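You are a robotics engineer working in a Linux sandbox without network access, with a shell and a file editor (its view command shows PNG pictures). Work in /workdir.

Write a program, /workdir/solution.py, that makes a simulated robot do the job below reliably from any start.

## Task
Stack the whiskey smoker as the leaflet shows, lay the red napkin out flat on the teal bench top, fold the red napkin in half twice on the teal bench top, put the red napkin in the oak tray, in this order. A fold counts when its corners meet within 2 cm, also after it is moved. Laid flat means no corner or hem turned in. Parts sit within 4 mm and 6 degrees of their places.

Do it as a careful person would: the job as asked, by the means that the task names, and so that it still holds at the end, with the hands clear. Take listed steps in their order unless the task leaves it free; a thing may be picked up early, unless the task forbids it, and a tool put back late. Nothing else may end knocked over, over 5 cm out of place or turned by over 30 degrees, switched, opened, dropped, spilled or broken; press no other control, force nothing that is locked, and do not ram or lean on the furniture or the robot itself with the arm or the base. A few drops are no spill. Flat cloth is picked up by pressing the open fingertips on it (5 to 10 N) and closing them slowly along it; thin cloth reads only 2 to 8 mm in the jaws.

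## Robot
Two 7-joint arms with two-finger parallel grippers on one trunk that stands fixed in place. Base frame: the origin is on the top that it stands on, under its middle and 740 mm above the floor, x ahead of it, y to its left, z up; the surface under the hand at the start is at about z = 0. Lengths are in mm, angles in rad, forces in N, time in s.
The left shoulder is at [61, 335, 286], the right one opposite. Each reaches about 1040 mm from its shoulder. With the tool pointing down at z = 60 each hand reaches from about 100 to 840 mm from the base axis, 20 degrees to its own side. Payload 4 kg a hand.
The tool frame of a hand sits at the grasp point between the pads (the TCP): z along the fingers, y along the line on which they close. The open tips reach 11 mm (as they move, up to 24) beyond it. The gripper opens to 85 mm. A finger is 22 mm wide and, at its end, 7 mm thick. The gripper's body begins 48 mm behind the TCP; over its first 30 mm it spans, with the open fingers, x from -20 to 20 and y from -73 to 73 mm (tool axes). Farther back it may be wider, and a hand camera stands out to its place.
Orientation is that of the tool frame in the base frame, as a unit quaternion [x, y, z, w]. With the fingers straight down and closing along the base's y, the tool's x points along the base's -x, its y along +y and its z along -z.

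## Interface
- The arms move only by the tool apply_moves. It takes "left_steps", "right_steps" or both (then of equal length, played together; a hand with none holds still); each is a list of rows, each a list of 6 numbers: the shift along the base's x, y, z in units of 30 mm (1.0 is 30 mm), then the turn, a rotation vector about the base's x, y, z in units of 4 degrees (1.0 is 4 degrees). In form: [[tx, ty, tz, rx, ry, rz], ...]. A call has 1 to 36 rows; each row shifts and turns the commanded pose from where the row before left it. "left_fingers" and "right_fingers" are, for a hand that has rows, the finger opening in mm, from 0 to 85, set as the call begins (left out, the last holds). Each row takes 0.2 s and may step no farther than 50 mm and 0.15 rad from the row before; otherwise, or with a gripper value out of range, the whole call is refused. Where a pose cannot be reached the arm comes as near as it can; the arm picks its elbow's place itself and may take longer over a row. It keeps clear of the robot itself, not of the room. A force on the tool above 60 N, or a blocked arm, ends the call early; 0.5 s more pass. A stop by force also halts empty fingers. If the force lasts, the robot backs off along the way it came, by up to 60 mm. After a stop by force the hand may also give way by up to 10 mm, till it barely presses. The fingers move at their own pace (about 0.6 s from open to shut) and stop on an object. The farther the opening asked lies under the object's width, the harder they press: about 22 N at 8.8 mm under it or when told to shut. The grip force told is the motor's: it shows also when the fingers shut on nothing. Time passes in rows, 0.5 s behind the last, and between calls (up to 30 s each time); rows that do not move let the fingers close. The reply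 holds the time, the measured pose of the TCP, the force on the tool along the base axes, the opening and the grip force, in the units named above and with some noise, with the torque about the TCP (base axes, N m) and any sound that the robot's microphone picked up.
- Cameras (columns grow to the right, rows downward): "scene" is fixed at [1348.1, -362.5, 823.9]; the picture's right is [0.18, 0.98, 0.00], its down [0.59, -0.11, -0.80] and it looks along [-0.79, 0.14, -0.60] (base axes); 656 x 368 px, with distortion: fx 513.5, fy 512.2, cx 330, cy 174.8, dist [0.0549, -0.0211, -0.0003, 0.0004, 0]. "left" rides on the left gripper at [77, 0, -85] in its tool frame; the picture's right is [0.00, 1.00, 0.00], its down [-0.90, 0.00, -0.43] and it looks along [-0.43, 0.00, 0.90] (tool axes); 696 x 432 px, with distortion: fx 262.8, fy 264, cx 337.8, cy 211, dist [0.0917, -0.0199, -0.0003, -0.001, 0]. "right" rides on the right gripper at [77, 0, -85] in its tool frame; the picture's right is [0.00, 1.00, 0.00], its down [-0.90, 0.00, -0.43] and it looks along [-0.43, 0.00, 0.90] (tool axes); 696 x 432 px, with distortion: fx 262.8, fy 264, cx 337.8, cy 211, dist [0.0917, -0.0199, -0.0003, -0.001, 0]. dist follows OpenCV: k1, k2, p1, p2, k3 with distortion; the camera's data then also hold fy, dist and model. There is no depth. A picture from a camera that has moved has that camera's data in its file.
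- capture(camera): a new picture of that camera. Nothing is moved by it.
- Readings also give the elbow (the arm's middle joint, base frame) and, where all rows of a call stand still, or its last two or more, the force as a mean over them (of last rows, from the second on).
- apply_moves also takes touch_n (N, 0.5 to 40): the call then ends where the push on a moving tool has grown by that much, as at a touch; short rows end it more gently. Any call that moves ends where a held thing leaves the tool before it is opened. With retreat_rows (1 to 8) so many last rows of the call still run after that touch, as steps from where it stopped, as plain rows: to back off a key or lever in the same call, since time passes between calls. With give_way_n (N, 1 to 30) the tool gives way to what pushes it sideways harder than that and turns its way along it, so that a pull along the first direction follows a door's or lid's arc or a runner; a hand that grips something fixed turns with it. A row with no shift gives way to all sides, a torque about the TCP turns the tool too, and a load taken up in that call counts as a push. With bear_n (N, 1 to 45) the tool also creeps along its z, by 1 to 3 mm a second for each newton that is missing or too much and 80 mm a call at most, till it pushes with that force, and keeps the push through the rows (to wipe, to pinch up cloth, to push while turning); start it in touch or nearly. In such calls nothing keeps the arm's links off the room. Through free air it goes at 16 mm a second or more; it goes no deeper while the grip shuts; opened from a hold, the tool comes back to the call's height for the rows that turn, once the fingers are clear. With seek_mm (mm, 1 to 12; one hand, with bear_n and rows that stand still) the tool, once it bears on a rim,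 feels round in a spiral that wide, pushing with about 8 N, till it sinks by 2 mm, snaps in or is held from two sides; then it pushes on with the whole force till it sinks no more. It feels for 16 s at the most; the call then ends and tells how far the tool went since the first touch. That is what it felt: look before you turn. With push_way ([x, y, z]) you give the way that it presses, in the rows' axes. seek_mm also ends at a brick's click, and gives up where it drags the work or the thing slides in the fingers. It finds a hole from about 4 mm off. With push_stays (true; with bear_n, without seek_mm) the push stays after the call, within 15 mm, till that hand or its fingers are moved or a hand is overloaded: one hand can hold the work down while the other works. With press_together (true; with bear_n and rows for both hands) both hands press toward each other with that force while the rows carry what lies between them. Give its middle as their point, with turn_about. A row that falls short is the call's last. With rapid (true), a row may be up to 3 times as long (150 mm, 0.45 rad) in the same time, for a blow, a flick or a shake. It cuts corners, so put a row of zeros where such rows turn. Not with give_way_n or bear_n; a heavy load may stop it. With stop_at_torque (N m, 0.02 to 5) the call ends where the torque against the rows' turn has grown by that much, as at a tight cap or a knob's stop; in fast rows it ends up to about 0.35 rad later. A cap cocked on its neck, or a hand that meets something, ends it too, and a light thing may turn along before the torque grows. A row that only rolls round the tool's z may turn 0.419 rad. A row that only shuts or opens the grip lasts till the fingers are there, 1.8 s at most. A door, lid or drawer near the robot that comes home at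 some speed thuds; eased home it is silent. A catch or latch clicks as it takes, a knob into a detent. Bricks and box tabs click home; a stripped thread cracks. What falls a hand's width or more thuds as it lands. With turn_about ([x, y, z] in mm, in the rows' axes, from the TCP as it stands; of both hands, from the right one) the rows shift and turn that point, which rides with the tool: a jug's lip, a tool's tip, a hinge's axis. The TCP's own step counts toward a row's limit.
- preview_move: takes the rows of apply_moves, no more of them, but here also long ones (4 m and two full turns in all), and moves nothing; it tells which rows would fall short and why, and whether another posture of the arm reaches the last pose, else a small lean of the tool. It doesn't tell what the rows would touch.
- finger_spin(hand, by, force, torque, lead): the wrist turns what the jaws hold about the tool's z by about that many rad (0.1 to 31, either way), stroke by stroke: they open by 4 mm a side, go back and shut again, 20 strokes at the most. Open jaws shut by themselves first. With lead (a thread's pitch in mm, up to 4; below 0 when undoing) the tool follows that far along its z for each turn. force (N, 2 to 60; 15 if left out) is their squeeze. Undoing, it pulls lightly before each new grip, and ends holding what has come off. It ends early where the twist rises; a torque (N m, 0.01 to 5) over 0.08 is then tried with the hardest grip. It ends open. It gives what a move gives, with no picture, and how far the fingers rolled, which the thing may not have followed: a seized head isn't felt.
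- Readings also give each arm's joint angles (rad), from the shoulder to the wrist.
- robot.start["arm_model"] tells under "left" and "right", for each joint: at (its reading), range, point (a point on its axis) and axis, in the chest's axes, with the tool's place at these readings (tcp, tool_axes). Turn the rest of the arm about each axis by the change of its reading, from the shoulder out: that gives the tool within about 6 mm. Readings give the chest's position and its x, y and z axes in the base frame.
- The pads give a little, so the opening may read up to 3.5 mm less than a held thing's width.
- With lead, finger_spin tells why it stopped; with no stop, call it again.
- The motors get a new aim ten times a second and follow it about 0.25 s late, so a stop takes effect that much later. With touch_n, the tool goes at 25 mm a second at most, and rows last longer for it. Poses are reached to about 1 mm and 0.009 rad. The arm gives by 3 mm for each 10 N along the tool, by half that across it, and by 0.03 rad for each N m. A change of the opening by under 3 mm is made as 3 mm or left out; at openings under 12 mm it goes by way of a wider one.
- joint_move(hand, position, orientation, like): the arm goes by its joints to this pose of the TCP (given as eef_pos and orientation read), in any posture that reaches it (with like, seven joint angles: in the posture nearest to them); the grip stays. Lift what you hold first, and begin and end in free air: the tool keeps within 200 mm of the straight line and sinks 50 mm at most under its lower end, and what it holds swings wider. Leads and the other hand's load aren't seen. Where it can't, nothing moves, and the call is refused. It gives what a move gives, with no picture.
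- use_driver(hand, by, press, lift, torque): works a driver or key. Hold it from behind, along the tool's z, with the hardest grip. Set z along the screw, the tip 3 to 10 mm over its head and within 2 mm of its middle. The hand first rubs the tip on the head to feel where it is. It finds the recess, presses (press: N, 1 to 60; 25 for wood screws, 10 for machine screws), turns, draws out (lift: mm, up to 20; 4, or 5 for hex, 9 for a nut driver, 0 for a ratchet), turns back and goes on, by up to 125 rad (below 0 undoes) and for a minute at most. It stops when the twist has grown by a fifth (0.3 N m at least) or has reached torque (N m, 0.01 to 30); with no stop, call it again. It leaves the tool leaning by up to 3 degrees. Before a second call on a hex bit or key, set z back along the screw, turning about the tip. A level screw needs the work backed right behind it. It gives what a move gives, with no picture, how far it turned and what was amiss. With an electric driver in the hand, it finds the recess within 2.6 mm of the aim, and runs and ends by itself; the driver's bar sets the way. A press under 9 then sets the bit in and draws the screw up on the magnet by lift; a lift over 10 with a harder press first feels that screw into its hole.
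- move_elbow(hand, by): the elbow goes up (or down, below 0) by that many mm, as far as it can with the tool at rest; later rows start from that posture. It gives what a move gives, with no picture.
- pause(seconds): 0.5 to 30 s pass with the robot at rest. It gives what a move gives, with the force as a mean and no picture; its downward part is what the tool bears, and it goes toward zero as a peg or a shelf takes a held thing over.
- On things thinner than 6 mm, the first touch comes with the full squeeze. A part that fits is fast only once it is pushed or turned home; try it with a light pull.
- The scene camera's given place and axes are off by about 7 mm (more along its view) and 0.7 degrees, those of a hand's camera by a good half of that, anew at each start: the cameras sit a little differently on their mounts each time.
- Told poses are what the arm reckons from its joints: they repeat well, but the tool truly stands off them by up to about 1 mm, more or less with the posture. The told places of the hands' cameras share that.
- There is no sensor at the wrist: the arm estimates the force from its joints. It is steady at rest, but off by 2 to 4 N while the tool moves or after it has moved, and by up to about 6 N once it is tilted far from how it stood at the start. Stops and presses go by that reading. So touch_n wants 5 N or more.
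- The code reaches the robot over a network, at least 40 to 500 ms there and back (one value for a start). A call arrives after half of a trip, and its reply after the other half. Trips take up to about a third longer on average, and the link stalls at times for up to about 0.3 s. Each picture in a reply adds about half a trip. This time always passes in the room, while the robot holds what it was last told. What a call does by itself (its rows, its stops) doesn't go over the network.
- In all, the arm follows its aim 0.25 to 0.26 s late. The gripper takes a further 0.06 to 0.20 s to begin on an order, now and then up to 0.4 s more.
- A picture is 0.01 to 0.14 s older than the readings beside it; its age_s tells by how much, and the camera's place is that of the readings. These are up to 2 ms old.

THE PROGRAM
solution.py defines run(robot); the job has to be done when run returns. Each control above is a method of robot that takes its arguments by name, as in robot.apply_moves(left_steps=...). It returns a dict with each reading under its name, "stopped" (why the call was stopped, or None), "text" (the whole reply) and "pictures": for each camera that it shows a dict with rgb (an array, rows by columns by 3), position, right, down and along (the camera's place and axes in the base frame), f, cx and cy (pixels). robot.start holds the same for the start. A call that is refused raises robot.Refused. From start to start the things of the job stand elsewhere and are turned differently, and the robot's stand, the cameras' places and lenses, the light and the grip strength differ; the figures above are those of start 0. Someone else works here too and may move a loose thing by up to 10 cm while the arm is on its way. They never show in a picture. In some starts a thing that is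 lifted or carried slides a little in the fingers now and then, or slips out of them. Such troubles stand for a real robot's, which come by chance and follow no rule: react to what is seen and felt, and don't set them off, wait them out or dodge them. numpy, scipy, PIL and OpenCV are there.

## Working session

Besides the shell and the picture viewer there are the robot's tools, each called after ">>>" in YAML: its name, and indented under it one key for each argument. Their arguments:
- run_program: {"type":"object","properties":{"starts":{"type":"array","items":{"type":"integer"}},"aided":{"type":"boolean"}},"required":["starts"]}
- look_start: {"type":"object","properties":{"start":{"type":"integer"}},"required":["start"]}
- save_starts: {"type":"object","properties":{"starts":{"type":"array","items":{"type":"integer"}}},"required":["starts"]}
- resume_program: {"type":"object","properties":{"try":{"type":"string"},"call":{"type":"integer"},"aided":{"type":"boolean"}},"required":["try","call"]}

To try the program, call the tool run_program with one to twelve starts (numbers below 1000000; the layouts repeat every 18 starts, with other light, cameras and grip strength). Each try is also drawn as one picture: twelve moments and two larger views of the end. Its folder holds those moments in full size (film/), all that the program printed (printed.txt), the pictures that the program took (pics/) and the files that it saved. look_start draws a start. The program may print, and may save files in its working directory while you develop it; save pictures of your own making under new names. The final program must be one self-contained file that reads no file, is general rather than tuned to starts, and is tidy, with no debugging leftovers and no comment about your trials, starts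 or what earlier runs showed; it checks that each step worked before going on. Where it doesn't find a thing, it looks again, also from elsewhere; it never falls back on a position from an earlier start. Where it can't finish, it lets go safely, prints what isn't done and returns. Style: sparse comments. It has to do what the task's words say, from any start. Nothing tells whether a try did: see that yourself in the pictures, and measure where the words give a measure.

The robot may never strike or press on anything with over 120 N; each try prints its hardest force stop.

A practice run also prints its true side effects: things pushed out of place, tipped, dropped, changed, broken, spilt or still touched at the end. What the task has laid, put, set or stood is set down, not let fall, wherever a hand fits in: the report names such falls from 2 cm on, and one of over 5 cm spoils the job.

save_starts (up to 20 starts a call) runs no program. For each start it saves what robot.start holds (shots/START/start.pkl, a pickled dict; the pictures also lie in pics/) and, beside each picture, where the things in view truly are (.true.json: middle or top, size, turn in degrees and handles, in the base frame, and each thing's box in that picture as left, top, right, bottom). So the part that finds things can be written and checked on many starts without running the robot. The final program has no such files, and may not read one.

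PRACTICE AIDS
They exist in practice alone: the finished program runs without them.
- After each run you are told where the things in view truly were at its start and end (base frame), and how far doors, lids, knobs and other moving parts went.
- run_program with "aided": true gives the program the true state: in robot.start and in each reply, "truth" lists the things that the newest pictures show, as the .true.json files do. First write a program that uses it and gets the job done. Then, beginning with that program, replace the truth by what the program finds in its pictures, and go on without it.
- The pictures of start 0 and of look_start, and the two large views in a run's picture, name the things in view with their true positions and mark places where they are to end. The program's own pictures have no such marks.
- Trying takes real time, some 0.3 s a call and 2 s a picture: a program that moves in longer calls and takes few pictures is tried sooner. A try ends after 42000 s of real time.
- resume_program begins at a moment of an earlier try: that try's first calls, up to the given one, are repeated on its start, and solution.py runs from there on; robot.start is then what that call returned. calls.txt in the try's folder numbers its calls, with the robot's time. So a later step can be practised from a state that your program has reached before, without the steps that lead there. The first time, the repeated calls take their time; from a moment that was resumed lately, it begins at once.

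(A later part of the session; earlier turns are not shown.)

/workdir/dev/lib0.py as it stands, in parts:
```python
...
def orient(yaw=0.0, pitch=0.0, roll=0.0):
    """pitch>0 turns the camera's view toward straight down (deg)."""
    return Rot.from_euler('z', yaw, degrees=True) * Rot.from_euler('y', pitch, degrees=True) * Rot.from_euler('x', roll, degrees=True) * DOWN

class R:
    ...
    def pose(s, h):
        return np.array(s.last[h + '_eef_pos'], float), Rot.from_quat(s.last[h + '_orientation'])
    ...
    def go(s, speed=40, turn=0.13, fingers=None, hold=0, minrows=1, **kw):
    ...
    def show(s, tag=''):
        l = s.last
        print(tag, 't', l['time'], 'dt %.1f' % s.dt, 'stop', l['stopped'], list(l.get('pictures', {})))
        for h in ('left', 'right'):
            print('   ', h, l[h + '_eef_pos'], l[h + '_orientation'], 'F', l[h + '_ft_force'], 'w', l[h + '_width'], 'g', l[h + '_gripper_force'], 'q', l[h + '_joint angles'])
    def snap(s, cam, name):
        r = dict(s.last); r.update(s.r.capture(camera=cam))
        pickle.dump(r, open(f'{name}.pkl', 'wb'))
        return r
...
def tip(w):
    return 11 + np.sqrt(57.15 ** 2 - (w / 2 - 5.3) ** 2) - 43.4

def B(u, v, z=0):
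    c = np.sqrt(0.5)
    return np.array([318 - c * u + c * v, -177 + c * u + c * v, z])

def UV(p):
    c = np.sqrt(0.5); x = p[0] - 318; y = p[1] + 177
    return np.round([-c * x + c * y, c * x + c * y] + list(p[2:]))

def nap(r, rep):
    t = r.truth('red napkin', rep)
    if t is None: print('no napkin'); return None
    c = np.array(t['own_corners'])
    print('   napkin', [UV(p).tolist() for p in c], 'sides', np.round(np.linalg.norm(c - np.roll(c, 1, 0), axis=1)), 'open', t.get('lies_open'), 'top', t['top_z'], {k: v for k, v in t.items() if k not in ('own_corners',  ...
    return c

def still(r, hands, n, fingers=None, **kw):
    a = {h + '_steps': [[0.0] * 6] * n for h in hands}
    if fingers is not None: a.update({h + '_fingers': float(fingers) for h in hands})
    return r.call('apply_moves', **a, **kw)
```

>>> run_program:
  starts: [0]
  aided: true

```text
start 0: the program ran to its end; ended at 21 s after 19 calls; force stops 0; side effects: none; picture: runs/005_start0/film.png
truly, at the start (base frame, mm): slate coaster middle [655.0, -147.0, 9.0], turned 132.0 degrees; tasting glass middle [657.0, -324.0, 33.0], turned 142.0 degrees; smoker chimney middle [587.0, -459.0, 18.0], turned 145.0 degrees; chip basket middle [500.0, -401.0, 12.0], turned 111.0 degrees; smoker lid middle [518.0, -288.0, 16.0], turned 101.0 degrees; red napkin middle [398.0, -69.0, 21.0], its own corners [[453.0, -134.0, 1.0], [340.0, -124.0, 1.0], [337.0, 47.0, 1.0], [497.0, -27.0, 1.0]], 31% lying open; teal bench top top [318.0, -177.0, 0.0], turned 135.0 degrees; tray top [173.0, 152.0, 6.0], turned 135.0 degrees; leaflet middle [433.0, -564.0, 133.0], turned 133.0 degrees
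truly, at the end (base frame, mm): slate coaster middle [655.0, -147.0, 9.0], turned 132.0 degrees; tasting glass middle [657.0, -324.0, 33.0], turned 142.0 degrees; smoker chimney middle [587.0, -459.0, 18.0], turned 145.0 degrees; chip basket middle [500.0, -401.0, 12.0], turned 111.0 degrees; smoker lid middle [518.0, -288.0, 16.0], turned 101.0 degrees; red napkin middle [398.0, -69.0, 21.0], its own corners [[453.0, -134.0, 1.0], [340.0, -124.0, 1.0], [337.0, 47.0, 1.0], [497.0, -27.0, 1.0]], 31% lying open; teal bench top top [318.0, -177.0, 0.0], turned 135.0 degrees; tray top [173.0, 152.0, 6.0], turned 135.0 degrees; oak tray middle [173.0, 152.0, 13.0], turned 135.0 degrees
 -0.2, 285.9]', 'chest axes: [[1.0, 0.0, 0.0], [0.0, 1.0, 0.0], [0.0, 0.0, 1.0]]']
shut t 14.7 dt 5.4 stop None []
    left [346.7, 39.2, 90.4] [0.913, -0.407, 0.006, 0.005] F [-8.0, 11.2, -2.0] w 39.5 g 0.0 q [0.079, 0.89, -1.166, 1.932, 0.99, 1.025, -0.866]
    right [482.8, -41.9, 100.5] [-0.039, 0.999, 0.015, -0.006] F [9.5, -13.2, 5.6] w 0.0 g 15.4 q [1.147, 0.89, 1.026, 1.6, -0.855, 1.152, -2.967]
["right joints allow a turn about the tool's z of: [0.0, -6.283]", 'chest position: [-0.0, -0.2, 285.9]', 'chest axes: [[1.0, 0.0, 0.0], [0.0, 1.0, 0.0], [0.0, 0.0, 1.0]]']
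press t 16.3 dt 4.2 stop None []
    left [346.9, 37.7, 84.4] [0.913, -0.407, 0.014, 0.01] F [-6.0, 12.1, 3.1] w 39.5 g 0.1 q [0.079, 0.89, -1.154, 1.953, 1.016, 0.99, -0.888]
    right [482.8, -41.9, 97.2] [-0.038, 0.999, 0.013, 0.0] F [9.3, -13.8, -0.4] w 0.0 g 16.1 q [1.155, 0.894, 1.028, 1.611, -0.86, 1.133, -2.964]
["left joints allow a turn about the tool's z of: [4.189, -2.793]", 'chest position: [-0.0, -0.2, 285.9]', 'chest axes: [[1.0, 0.0, 0.0], [0.0, 1.0, 0.0], [0.0, 0.0, 1.0]]']
shut t 18.6 dt 4.9 stop None []
    left [347.5, 36.7, 81.5] [0.912, -0.409, 0.019, 0.012] F [-7.3, 11.5, 4.8] w 0.0 g 17.8 q [0.082, 0.892, -1.145, 1.962, 1.031, 0.972, -0.895]
    right [482.9, -42.5, 95.7] [-0.039, 0.999, 0.012, 0.003] F [9.0, -12.4, -3.9] w 0.0 g 15.4 q [1.159, 0.894, 1.03, 1.62, -0.862, 1.122, -2.96]
["left joints allow a turn about the tool's z of: [4.189, -2.967]", 'chest position: [-0.0, -0.2, 285.9]', 'chest axes: [[1.0, 0.0, 0.0], [0.0, 1.0, 0.0], [0.0, 0.0, 1.0]]']
 t 19.6 dt 2.1 stop None []
    left [346.3, 38.3, 91.7] [0.913, -0.407, 0.025, 0.017] F [-9.4, 16.4, 4.9] w 0.0 g 18.1 q [0.059, 0.866, -1.166, 1.974, 1.016, 0.967, -0.89]
    right [480.8, -37.9, 107.4] [-0.042, 0.999, 0.017, 0.001] F [11.3, -19.5, -4.0] w 0.0 g 16.0 q [1.166, 0.876, 1.035, 1.606, -0.85, 1.145, -2.972]
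   napkin [[-65.0, 126.0, 1.0], [22.0, 53.0, 1.0], [145.0, 172.0, 1.0], [-21.0, 233.0, 1.0]] sides [116. 113. 171. 176.] open 0.31 top 62.0 {}
 t 20.9 dt 3.3 stop None []
    left [351.0, 40.5, 147.0] [0.912, -0.409, 0.001, 0.001] F [0.8, 0.0, -1.0] w 0.0 g 18.0 q [0.023, 0.838, -1.288, 1.847, 0.881, 1.176, -0.775]
    right [479.0, -37.8, 175.4] [-0.029, 1.0, 0.0, 0.003] F [0.3, -0.8, -0.3] w 0.0 g 15.8 q [1.239, 0.84, 1.196, 1.511, -0.794, 1.33, -3.053]
   napkin [[-65.0, 126.0, 1.0], [22.0, 53.0, 1.0], [145.0, 172.0, 1.0], [-21.0, 233.0, 1.0]] sides [116. 113. 171. 176.] open 0.31 top 62.0 {}
```

```bash
cd /workdir; cut -c1-230 runs/005_start0/printed.txt | head -24
```

```text
 t 4.2 dt 8.5 stop None []
    left [340.1, 100.3, 279.8] [-0.383, 0.924, 0.001, 0.001] F [2.1, -1.1, -1.1] w 39.5 g 0.1 q [0.182, 0.213, -0.613, 1.754, 0.134, 1.218, 1.525]
    right [520.1, -149.0, 330.9] [-0.382, 0.924, -0.002, -0.001] F [0.7, -1.4, 0.9] w 40.2 g 0.0 q [0.571, 0.45, 0.333, 1.215, -0.138, 1.501, -2.618]
 t 7.1 dt 6.9 stop None []
    left [348.1, 37.7, 159.1] [0.899, -0.438, 0.009, 0.003] F [-4.1, 4.6, 1.8] w 39.5 g 0.1 q [0.585, 0.422, -0.278, 1.866, 0.152, 0.852, -0.03]
    right [482.3, -45.6, 172.9] [-0.053, 0.999, 0.008, 0.0] F [5.8, -6.2, -0.4] w 40.2 g 0.1 q [1.173, 0.778, 1.072, 1.524, -0.719, 1.264, -3.035]
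 t 11.0 dt 7.9 stop None []
    left [347.1, 37.0, 95.0] [0.913, -0.408, 0.018, 0.013] F [-7.4, 11.6, 5.0] w 39.5 g 0.0 q [0.065, 0.874, -1.176, 1.95, 1.002, 1.0, -0.876]
    right [482.7, -42.4, 108.9] [-0.038, 0.999, 0.012, 0.0] F [9.2, -13.0, -4.3] w 40.2 g 0.0 q [1.162, 0.88, 1.044, 1.599, -0.843, 1.159, -2.979]
press t 12.4 dt 3.7 stop None []
    left [346.7, 39.0, 91.0] [0.913, -0.407, 0.008, 0.005] F [-8.0, 10.6, -1.2] w 39.5 g 0.1 q [0.075, 0.888, -1.168, 1.936, 0.991, 1.021, -0.867]
    right [482.7, -42.0, 101.7] [-0.037, 0.999, 0.015, -0.006] F [10.3, -14.8, 3.3] w 40.2 g 0.0 q [1.147, 0.89, 1.03, 1.597, -0.853, 1.157, -2.972]
["right joints allow a turn about the tool's z of: [0.0, -6.283]", 'chest position: [-0.0, -0.2, 285.9]', 'chest axes: [[1.0, 0.0, 0.0], [0.0, 1.0, 0.0], [0.0, 0.0, 1.0]]']
shut t 14.7 dt 5.4 stop None []
    left [346.7, 39.2, 90.4] [0.913, -0.407, 0.006, 0.005] F [-8.0, 11.2, -2.0] w 39.5 g 0.0 q [0.079, 0.89, -1.166, 1.932, 0.99, 1.025, -0.866]
    right [482.8, -41.9, 100.5] [-0.039, 0.999, 0.015, -0.006] F [9.5, -13.2, 5.6] w 0.0 g 15.4 q [1.147, 0.89, 1.026, 1.6, -0.855, 1.152, -2.967]
["right joints allow a turn about the tool's z of: [0.0, -6.283]", 'chest position: [-0.0, -0.2, 285.9]', 'chest axes: [[1.0, 0.0, 0.0], [0.0, 1.0, 0.0], [0.0, 0.0, 1.0]]']
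press t 16.3 dt 4.2 stop None []
    left [346.9, 37.7, 84.4] [0.913, -0.407, 0.014, 0.01] F [-6.0, 12.1, 3.1] w 39.5 g 0.1 q [0.079, 0.89, -1.154, 1.953, 1.016, 0.99, -0.888]
    right [482.8, -41.9, 97.2] [-0.038, 0.999, 0.013, 0.0] F [9.3, -13.8, -0.4] w 0.0 g 16.1 q [1.155, 0.894, 1.028, 1.611, -0.86, 1.133, -2.964]
["left joints allow a turn about the tool's z of: [4.189, -2.793]", 'chest position: [-0.0, -0.2, 285.9]', 'chest axes: [[1.0, 0.0, 0.0], [0.0, 1.0, 0.0], [0.0, 0.0, 1.0]]']
shut t 18.6 dt 4.9 stop None []
    left [347.5, 36.7, 81.5] [0.912, -0.409, 0.019, 0.012] F [-7.3, 11.5, 4.8] w 0.0 g 17.8 q [0.082, 0.892, -1.145, 1.962, 1.031, 0.972, -0.895]
    right [482.9, -42.5, 95.7] [-0.039, 0.999, 0.012, 0.003] F [9.0, -12.4, -3.9] w 0.0 g 15.4 q [1.159, 0.894, 1.03, 1.62, -0.862, 1.122, -2.96]
```

View /workdir/runs/005_start0/film.png

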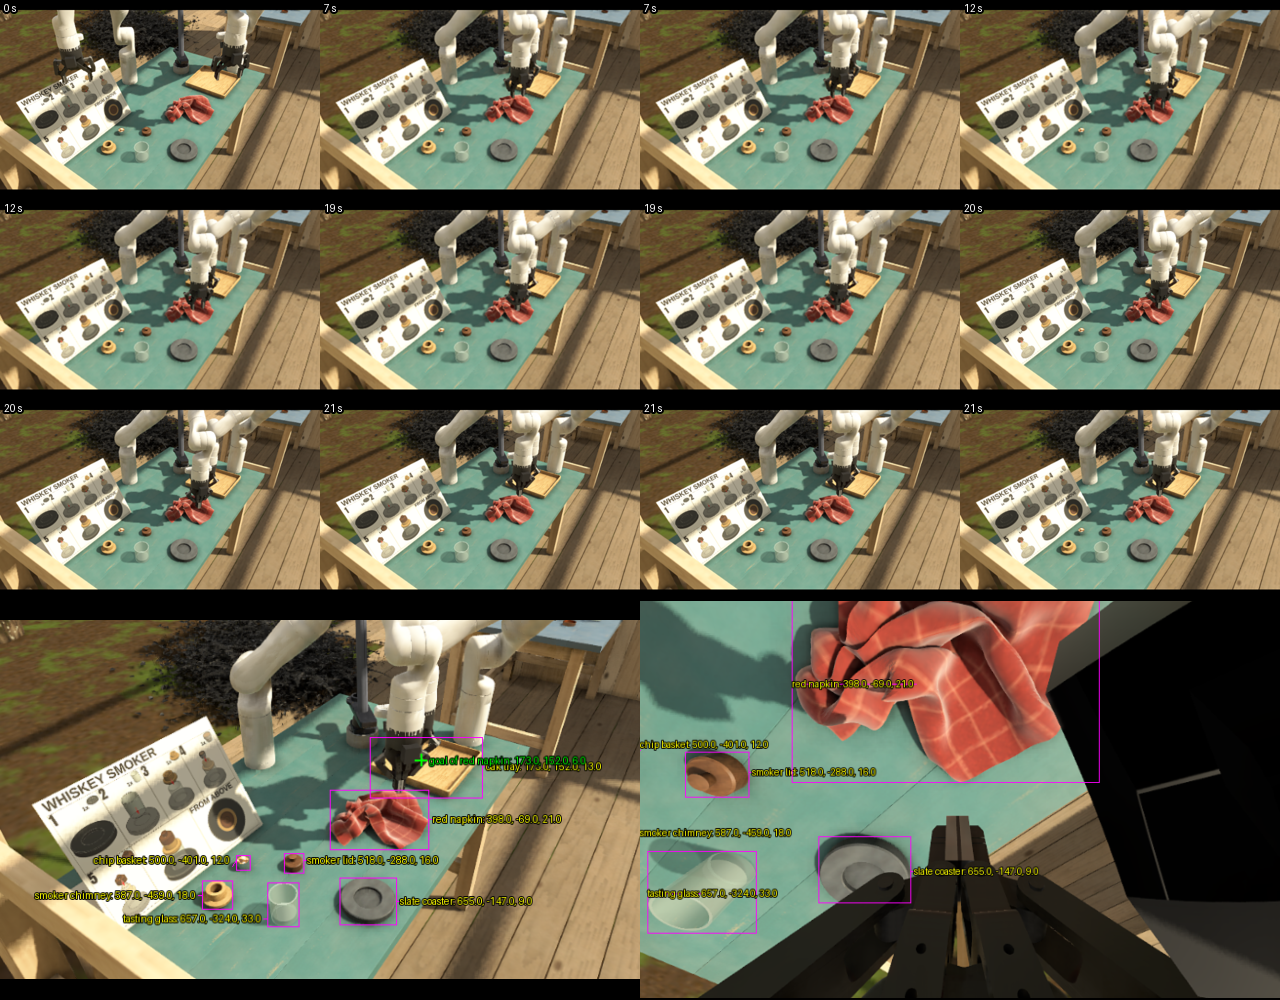

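```bash
cd /workdir; cat > dev/e2.py <<'E'
def run(robot):
    r = R(robot)
    p, q = r.pose('right')
    a = np.array([497, -27, 0]) + [-22, 0, 0]; b = np.array([337, 47, 0]) + [14, -16, 0]
    r.go(right=[(p + [0, 0, 60], None), ([520, -150, 330], orient(90)), (a + [0, 0, 150], orient(180))], left=[([340, 200, 280], orient(0)), ([300, 200, 200], orient(-30))], fingers=dict(left=40, right=40), turn=0.145); r.show()
    r.go(left=[(b + [0, 0, 150], orient(-40))]); r.show()
    r.snap('right', 'a0'); r.snap('left', 'b0')
    r.go(right=[(a + [0, 0, tip(40) + 5], orient(180))], left=[(b + [0, 0, tip(40) + 5], orient(-40))], speed=25); r.show()
    for h in ('right', 'left'):
        still(r, [h], 4, bear_n=7); r.show('press')
        r.snap(h, h + '1')
        still(r, [h], 6, fingers=0, bear_n=7); r.show('shut')
        r.snap(h, h + '2')
    r.go(right=[(a + [0, 0, 120], None)], left=[(b + [0, 0, 120], None)], speed=20); r.show()
    nap(r, r.snap('scene', 's1'))
    r.go(right=[(B(-60, 200, 350), None)], left=[(B(160, 200, 350), None)], speed=25); r.show()
    nap(r, r.snap('scene', 's2'))
    r.snap('right', 'a3'); r.snap('left', 'b3')
E
cat dev/lib0.py dev/e2.py > solution.py
cat > dev/v.py <<'E'
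import sys, pickle, numpy as np, cv2, glob, os
def load(run, n):
    d = glob.glob(f'/workdir/runs/{run}_*')[0]
    if os.path.exists(f'{d}/{n}.pkl'):
        return list(pickle.load(open(f'{d}/{n}.pkl', 'rb'))['pictures'].values())[0]['rgb'][:, :, ::-1].copy()
    return cv2.imread(glob.glob(f'{d}/pics/{n}*.png')[0])
run = sys.argv[1]; names = sys.argv[2:]
ims = []
for n in names:
    crop = None
    if ':' in n:
        n, crop = n.split(':'); crop = list(map(int, crop.split(',')))
    im = load(run, n)
    if crop:
        im = im[crop[1]:crop[3], crop[0]:crop[2]]
        s = min(696 / im.shape[1], 432 / im.shape[0]); im = cv2.resize(im, None, fx=s, fy=s, interpolation=cv2.INTER_CUBIC)
    o = np.zeros((432, 696, 3), np.uint8); o[:im.shape[0], :im.shape[1]] = im[:432, :696]
    cv2.putText(o, n, (5, 20), 0, 0.7, (0, 255, 255), 2); ims.append(o)
if len(ims) % 2: ims.append(ims[0] * 0)
cv2.imwrite('/workdir/view/a.png', np.vstack([np.hstack(ims[i:i + 2]) for i in range(0, len(ims), 2)]))
E
```

```text
(no output)
```

>>> run_program:
  starts: [0]
  aided: true

```text
start 0: the program ran to its end; ended at 29 s after 19 calls; force stops 0; side effects: sm napkin is still touched; picture: runs/006_start0/film.png
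truly, at the start (base frame, mm): slate coaster middle [655.0, -147.0, 9.0], turned 132.0 degrees; tasting glass middle [657.0, -324.0, 33.0], turned 142.0 degrees; smoker chimney middle [587.0, -459.0, 18.0], turned 145.0 degrees; chip basket middle [500.0, -401.0, 12.0], turned 111.0 degrees; smoker lid middle [518.0, -288.0, 16.0], turned 101.0 degrees; red napkin middle [398.0, -69.0, 21.0], its own corners [[453.0, -134.0, 1.0], [340.0, -124.0, 1.0], [337.0, 47.0, 1.0], [497.0, -27.0, 1.0]], 31% lying open; teal bench top top [318.0, -177.0, 0.0], turned 135.0 degrees; tray top [173.0, 152.0, 6.0], turned 135.0 degrees; leaflet middle [433.0, -564.0, 133.0], turned 133.0 degrees
truly, at the end (base frame, mm): slate coaster middle [655.0, -147.0, 9.0], turned 132.0 degrees; tasting glass middle [657.0, -324.0, 33.0], turned 142.0 degrees; smoker chimney middle [587.0, -459.0, 18.0], turned 145.0 degrees; chip basket middle [500.0, -401.0, 12.0], turned 111.0 degrees; smoker lid middle [518.0, -288.0, 16.0], turned 101.0 degrees; red napkin middle [365.0, 44.0, 107.0], its own corners [[466.0, 60.0, 1.0], [313.0, 14.0, 1.0], [304.0, 116.0, 250.0], [393.0, 66.0, 29.0]], 16% lying open; teal bench top top [318.0, -177.0, 0.0], turned 135.0 degrees; oak tray middle [173.0, 152.0, 13.0], turned 135.0 degrees
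q [0.412, 0.777, -0.569, 1.937, 0.688, 0.632, 2.421]
    right [475.2, -26.8, 28.2] [1.0, 0.0, -0.002, -0.003] F [1.4, -0.4, 1.2] w 40.2 g 0.1 q [0.531, 0.827, -0.155, 1.6, 0.162, 0.728, -0.759]
press t 12.0 dt 9.6 stop None []
    left [350.7, 31.2, 27.3] [0.345, 0.938, 0.0, -0.001] F [2.0, -0.2, 1.2] w 40.9 g 0.1 q [0.412, 0.777, -0.567, 1.939, 0.689, 0.63, 2.419]
    right [475.3, -26.6, 23.7] [1.0, -0.001, -0.001, -0.002] F [-0.3, -2.6, 6.9] w 40.9 g 0.7 q [0.534, 0.834, -0.152, 1.6, 0.166, 0.717, -0.761]
shut t 18.8 dt 41.0 stop None []
    left [350.7, 31.2, 27.3] [0.345, 0.938, 0.0, -0.001] F [2.0, -0.2, 1.2] w 40.9 g 0.1 q [0.412, 0.777, -0.567, 1.939, 0.689, 0.63, 2.419]
    right [476.2, -27.0, 25.4] [1.0, -0.001, 0.003, -0.003] F [2.6, -0.8, 7.1] w 2.4 g 3.6 q [0.534, 0.827, -0.15, 1.609, 0.166, 0.709, -0.763]
press t 20.3 dt 8.9 stop None []
    left [351.1, 30.7, 23.3] [0.345, 0.938, 0.0, -0.001] F [-0.4, -1.4, 6.2] w 40.9 g 0.6 q [0.421, 0.784, -0.559, 1.939, 0.698, 0.621, 2.41]
    right [476.2, -27.0, 25.4] [1.0, -0.001, 0.003, -0.003] F [2.5, -0.9, 7.0] w 2.4 g 3.3 q [0.534, 0.827, -0.15, 1.609, 0.166, 0.707, -0.763]
shut t 23.6 dt 27.7 stop None []
    left [352.1, 30.4, 25.2] [0.345, 0.938, -0.002, 0.001] F [0.6, -0.3, 7.5] w 2.1 g 21.4 q [0.412, 0.78, -0.565, 1.941, 0.696, 0.62, 2.416]
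    right [476.2, -27.0, 25.5] [1.0, -0.001, 0.003, -0.003] F [2.4, -0.8, 7.0] w 2.4 g 3.6 q [0.534, 0.827, -0.15, 1.609, 0.166, 0.707, -0.763]
 t 26.1 dt 21.1 stop None []
    left [350.1, 31.4, 115.6] [0.345, 0.939, 0.0, -0.001] F [-0.1, -0.1, 0.2] w 2.1 g 21.8 q [0.304, 0.628, -0.731, 1.869, 0.546, 0.857, 2.536]
    right [474.0, -27.4, 117.4] [1.0, -0.001, 0.002, -0.003] F [1.7, 1.0, -0.6] w 2.1 g 3.5 q [0.52, 0.677, -0.173, 1.546, 0.131, 0.923, -0.737]
   napkin [[-65.0, 126.0, 1.0], [23.0, 52.0, 1.0], [192.0, 155.0, 92.0], [-18.0, 254.0, 104.0]] sides [171. 114. 218. 232.] open 0.31 top 119.0 {}
 t 28.3 dt 21.6 stop stopped in row 8 (right hand): the held thing left the tool; the commanded pose is now the measured one []
    left [346.7, 63.3, 280.7] [0.345, 0.939, 0.0, -0.001] F [1.1, -1.5, -1.2] w 2.1 g 21.3 q [0.08, 0.354, -0.908, 1.662, 0.29, 1.269, 2.803]
    right [493.2, -63.2, 281.1] [1.0, -0.001, 0.002, -0.003] F [2.4, -1.0, -0.6] w 0.3 g 0.0 q [0.438, 0.504, -0.185, 1.281, 0.087, 1.358, -0.62]
   napkin [[63.0, 272.0, 1.0], [145.0, 131.0, 1.0], [217.0, 197.0, 249.0], [111.0, 244.0, 32.0]] sides [ 64. 163. 267. 246.] open 0.16 top 280.0 {}
```

```bash
cd /workdir; python3 dev/v.py 006 right1 right2 left1 left2 s1:300,100,500,260 s2:300,60,560,280 a3 b3
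```

```text
(no output)
```

View /workdir/view/a.png

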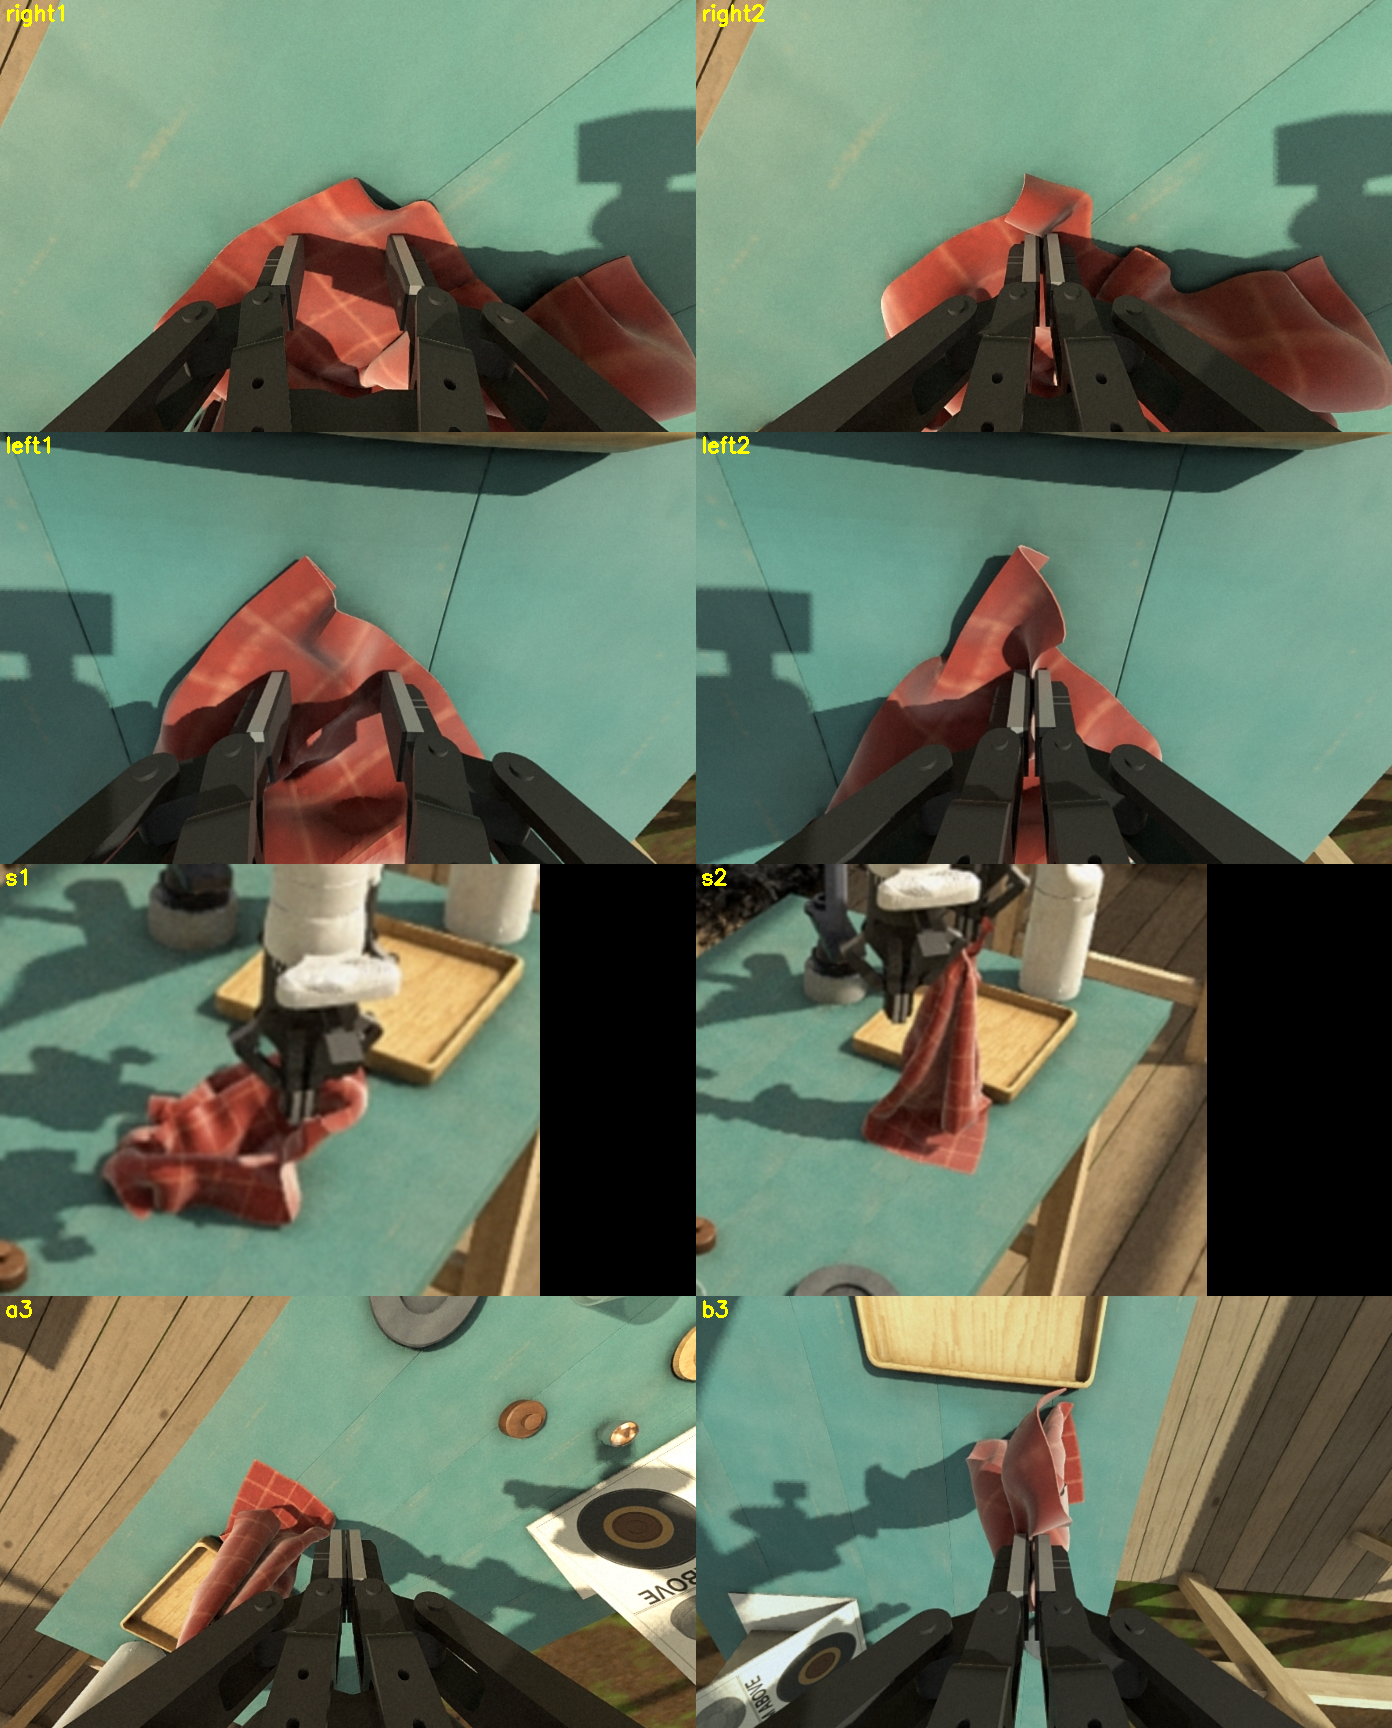

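```bash
cd /workdir; cat >> dev/lib0.py <<'E'

def pinch(r, h, xy, yaw, w=30, n=7, tag=''):
    xy = np.array([xy[0], xy[1], 0.0])
    r.go(**{h: [(xy + [0, 0, 110], orient(yaw)), (xy + [0, 0, tip(w) + 3], orient(yaw))]}, fingers={h: w}, turn=0.145); r.show('down')
    still(r, [h], 3, bear_n=n); r.show('press')
    if tag: r.snap(h, tag + '1')
    still(r, [h], 1, fingers=0, bear_n=n); r.show('shut')
    if r.last[h + '_gripper_force'] < 12:
        still(r, [h], 2, fingers=0); r.show('shut again')
    if tag: r.snap(h, tag + '2')
E
python3 - <<'E'
s=open('/workdir/dev/lib0.py').read()
s=s.replace("""        for h in ('left', 'right'):
            print('   ', h, l[h + '_eef_pos'], l[h + '_orientation'], 'F', l[h + '_ft_force'], 'w', l[h + '_width'], 'g', l[h + '_gripper_force'], 'q', l[h + '_joint angles'])""","""        for h in ('left', 'right'):
            print('   ', h[0], UV(l[h + '_eef_pos']).tolist(), 'F', l[h + '_ft_force'], 'w', l[h + '_width'], 'g', l[h + '_gripper_force'], 'q7', l[h + '_joint angles'][6])""")
open('/workdir/dev/lib0.py','w').write(s)
E
cat > dev/e3.py <<'E'
def run(robot):
    r = R(robot)
    p, q = r.pose('right')
    a = np.array([453, -134, 0]) + [-20, 0, 0]; b = np.array([497, -27, 0]) + [-20, -2, 0]
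    r.go(right=[(p + [0, 0, 60], None), ([450, -250, 330], orient(45))], left=[([400, 150, 280], orient(0)), ([400, 150, 280], orient(0))], fingers=dict(left=30, right=30), turn=0.145); r.show()
    r.go(right=[([450, -300, 330], orient(45))], left=[([470, 50, 200], orient(90)), (b + [0, 0, 150], orient(180))]); r.show()
    pinch(r, 'left', b, 180, tag='l')
    r.go(left=[(b + [0, 0, 50], None), (B(90, 260, 60), orient(225))], speed=25); r.show()
    c = nap(r, r.snap('scene', 's1'))
    r.go(right=[(a + [0, 0, 250], orient(90)), (a + [0, 0, 150], orient(180))]); r.show()
    pinch(r, 'right', a, 180, tag='r')
    r.go(right=[(a + [0, 0, 60], None), (B(-50, 150, 200), orient(135)), (B(-50, 200, 350), orient(135))], left=[(B(90, 260, 60), None), (B(120, 230, 200), orient(225)), (B(150, 200, 350), orient(225))], speed=25); r.show()
    nap(r, r.snap('scene', 's2'))
    r.go(right=[(B(-100, 200, 350), None)], left=[(B(200, 200, 350), None)], speed=5, touch_n=6); r.show()
    nap(r, r.snap('scene', 's3'))
    r.snap('right', 'a3'); r.snap('left', 'b3')
E
cat dev/lib0.py dev/e3.py > solution.py
```

```text
(no output)
```

>>> run_program:
  starts: [0]
  aided: true

```text
start 0: the program ran to its end; ended at 38 s after 22 calls; force stops 0; side effects: sm napkin is still touched; picture: runs/007_start0/film.png
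truly, at the start (base frame, mm): slate coaster middle [655.0, -147.0, 9.0], turned 132.0 degrees; tasting glass middle [657.0, -324.0, 33.0], turned 142.0 degrees; smoker chimney middle [587.0, -459.0, 18.0], turned 145.0 degrees; chip basket middle [500.0, -401.0, 12.0], turned 111.0 degrees; smoker lid middle [518.0, -288.0, 16.0], turned 101.0 degrees; red napkin middle [398.0, -69.0, 21.0], its own corners [[453.0, -134.0, 1.0], [340.0, -124.0, 1.0], [337.0, 47.0, 1.0], [497.0, -27.0, 1.0]], 31% lying open; teal bench top top [318.0, -177.0, 0.0], turned 135.0 degrees; tray top [173.0, 152.0, 6.0], turned 135.0 degrees; leaflet middle [433.0, -564.0, 133.0], turned 133.0 degrees
truly, at the end (base frame, mm): slate coaster middle [655.0, -147.0, 9.0], turned 132.0 degrees; tasting glass middle [657.0, -324.0, 33.0], turned 142.0 degrees; smoker chimney middle [587.0, -459.0, 18.0], turned 145.0 degrees; chip basket middle [500.0, -401.0, 12.0], turned 111.0 degrees; smoker lid middle [518.0, -288.0, 16.0], turned 101.0 degrees; red napkin middle [511.0, -85.0, 225.0], its own corners [[563.0, -119.0, 278.0], [481.0, -134.0, 178.0], [475.0, -80.0, 30.0], [583.0, -112.0, 156.0]], 13% lying open; teal bench top top [318.0, -177.0, 0.0], turned 135.0 degrees; tray top [173.0, 152.0, 6.0], turned 135.0 degrees; oak tray middle [173.0, 152.0, 13.0], turned 135.0 degrees
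] w 30.1 g 0.0 q7 -2.477
 t 9.2 dt 13.2 stop None []
    l [-8.0, 216.0, 151.0] F [1.3, 0.3, -0.4] w 29.7 g 0.2 q7 -0.677
    r [-181.0, 6.0, 330.0] F [1.1, -0.2, -1.1] w 30.1 g 0.0 q7 -2.344
down t 10.8 dt 5.6 stop None []
    l [-8.0, 217.0, 27.0] F [0.7, -0.2, 1.0] w 29.7 g 0.0 q7 -0.667
    r [-181.0, 6.0, 330.0] F [1.2, 0.0, -1.0] w 30.1 g 0.0 q7 -2.344
press t 12.0 dt 7.6 stop None []
    l [-9.0, 217.0, 25.0] F [-1.7, 0.3, 5.7] w 30.1 g 0.1 q7 -0.668
    r [-181.0, 6.0, 330.0] F [1.2, 0.0, -0.9] w 30.1 g 0.0 q7 -2.344
shut t 17.8 dt 33.7 stop None []
    l [-9.0, 218.0, 25.0] F [-1.6, 0.9, 8.0] w 0.3 g 0.6 q7 -0.672
    r [-181.0, 6.0, 330.0] F [1.1, 0.0, -0.8] w 30.1 g 0.0 q7 -2.344
shut again t 18.8 dt 7.2 stop None []
    l [-9.0, 218.0, 25.0] F [-1.5, 0.9, 7.9] w 0.3 g 0.7 q7 -0.672
    r [-181.0, 6.0, 330.0] F [1.3, -0.2, -1.0] w 30.1 g 0.0 q7 -2.344
 t 21.3 dt 12.7 stop None []
    l [92.0, 260.0, 56.0] F [0.7, -2.6, -0.3] w 0.0 g 0.1 q7 -1.152
    r [-181.0, 6.0, 330.0] F [1.3, -0.3, -1.0] w 30.1 g 0.0 q7 -2.344
   napkin [[-65.0, 126.0, 1.0], [22.0, 53.0, 1.0], [145.0, 172.0, 1.0], [-33.0, 226.0, 1.0]] sides [106. 113. 171. 186.] open 0.32 top 60.0 {}
 t 26.0 dt 11.5 stop None []
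    l [91.0, 260.0, 56.0] F [0.9, -2.3, 0.1] w 0.0 g 0.0 q7 -1.152
    r [-52.0, 112.0, 150.0] F [2.2, -0.2, 1.1] w 30.1 g 0.0 q7 -0.597
down t 27.4 dt 8.1 stop None []
    l [91.0, 260.0, 56.0] F [0.9, -2.4, 0.1] w 0.0 g 0.1 q7 -1.152
    r [-51.0, 112.0, 28.0] F [1.8, -0.3, 2.8] w 30.1 g 0.5 q7 -0.658
press t 28.6 dt 11.3 stop None []
    l [91.0, 260.0, 56.0] F [0.8, -2.4, 0.1] w 0.0 g 0.1 q7 -1.152
    r [-51.0, 112.0, 27.0] F [0.9, -0.9, 7.1] w 30.4 g 0.7 q7 -0.661
shut t 30.5 dt 20.8 stop None []
    l [91.0, 260.0, 56.0] F [0.9, -2.3, 0.0] w 0.0 g 0.0 q7 -1.152
    r [-51.0, 112.0, 28.0] F [3.1, -1.4, 6.6] w 7.3 g 12.4 q7 -0.654
 t 34.5 dt 42.8 stop None []
    l [150.0, 199.0, 350.0] F [-0.4, 0.7, -0.8] w 0.0 g 0.0 q7 -1.456
    r [-49.0, 200.0, 346.0] F [1.1, -0.6, -0.2] w 2.4 g 1.9 q7 -1.3
   napkin [[-81.0, 215.0, 273.0], [-28.0, 147.0, 173.0], [10.0, 191.0, 26.0], [-91.0, 238.0, 152.0]] sides [123. 132. 158. 168.] open 0.13 top 340.0 {}
 t 37.4 dt 25.7 stop None []
    l [201.0, 200.0, 349.0] F [2.2, -2.3, 0.3] w 0.0 g 0.1 q7 -1.482
    r [-100.0, 200.0, 350.0] F [1.5, -2.2, 1.1] w 2.4 g 2.0 q7 -1.199
   napkin [[-134.0, 214.0, 277.0], [-85.0, 146.0, 178.0], [-47.0, 175.0, 30.0], [-143.0, 232.0, 156.0]] sides [123. 130. 156. 168.] open 0.12 top 344.0 {}
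```

```bash
cd /workdir; python3 dev/v.py 007 l1 l2 r1 r2 s3:200,60,560,300 a3
```

```text
(no output)
```

View /workdir/view/a.png

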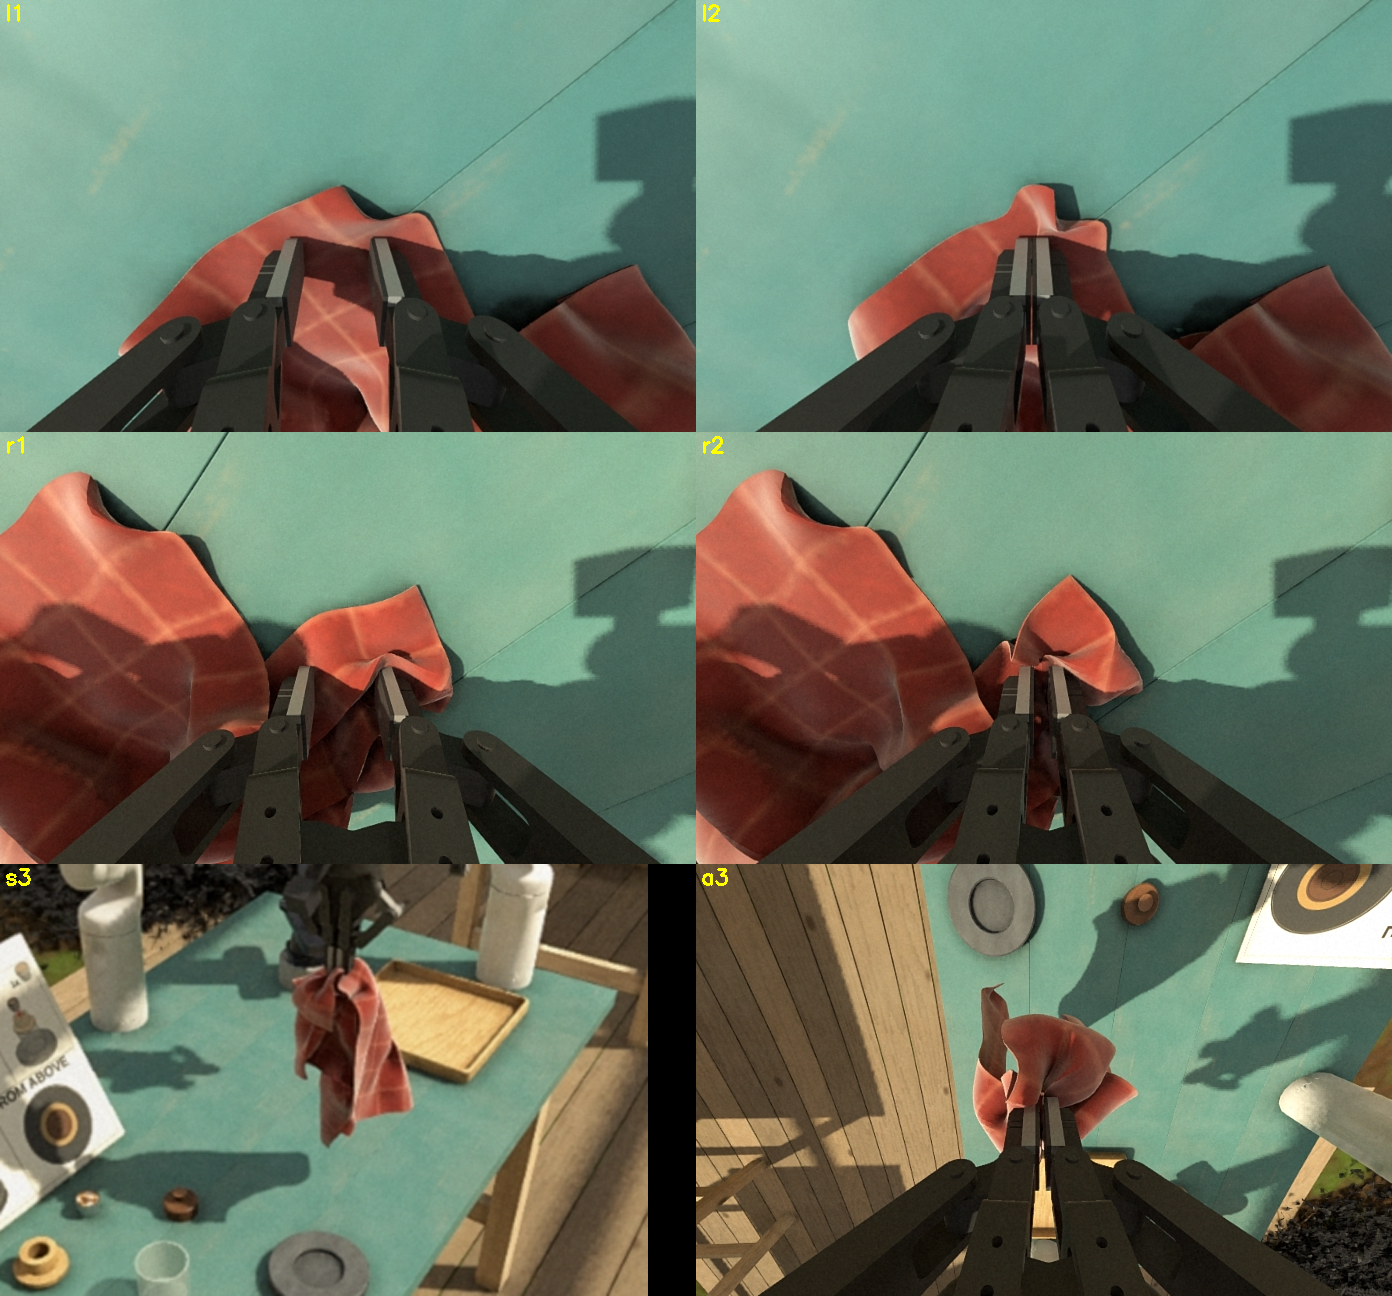

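```bash
cd /workdir; python3 - <<'E'
s=open('/workdir/dev/lib0.py').read()
s=s.replace("""    still(r, [h], 1, fingers=0, bear_n=n); r.show('shut')
    if r.last[h + '_gripper_force'] < 12:
        still(r, [h], 2, fingers=0); r.show('shut again')""","""    still(r, [h], 1, fingers=8, bear_n=n); r.show('shut')
    still(r, [h], 1, fingers=0); r.show('shut again')""").replace("w=30, n=7","w=45, n=7")
s+='''
def cam_at(pos, target, roll=0):
    """Tool pose with the camera at pos, looking at target."""
    d = np.array(target, float) - pos
    q = orient(np.degrees(np.arctan2(d[1], d[0])), np.degrees(np.arctan2(-d[2], np.hypot(d[0], d[1]))) - 64.6)
    return pos - q.apply([77, 0, -85]), q
'''
open('/workdir/dev/lib0.py','w').write(s)
E
cat > dev/e4.py <<'E'
def run(robot):
    r = R(robot)
    p, q = r.pose('right')
    b = np.array([497, -27, 0]) + [-22, -2, 0]
    r.go(right=[(p + [0, 0, 60], None), ([450, -250, 330], orient(45))], left=[([400, 150, 280], orient(0)), ([400, 150, 280], orient(0))], fingers=dict(left=45), turn=0.145); r.show()
    r.go(right=[([450, -300, 330], orient(45))], left=[([470, 50, 200], orient(90)), (b + [0, 0, 150], orient(180))]); r.show()
    pinch(r, 'left', b, 180, tag='l')
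    r.go(left=[(B(60, 200, 440), None)], right=[cam_at(B(-250, 50, 330), B(60, 200, 230))], speed=30); r.show()
    nap(r, r.snap('right', 'h0'))
    for k, yaw in enumerate((135, 90, 45)):
        r.go(left=[(B(60, 200, 440), orient(yaw))]); r.show()
        nap(r, r.snap('right', f'h{k+1}'))
    r.go(left=[(B(60, 280, 410), None), (B(60, -100, 30), None)], right=[cam_at(B(-250, 50, 330), B(60, 100, 0))], speed=25); r.show()
    nap(r, r.snap('right', 'k0'))
E
cat dev/lib0.py dev/e4.py > solution.py
```

```text
(no output)
```

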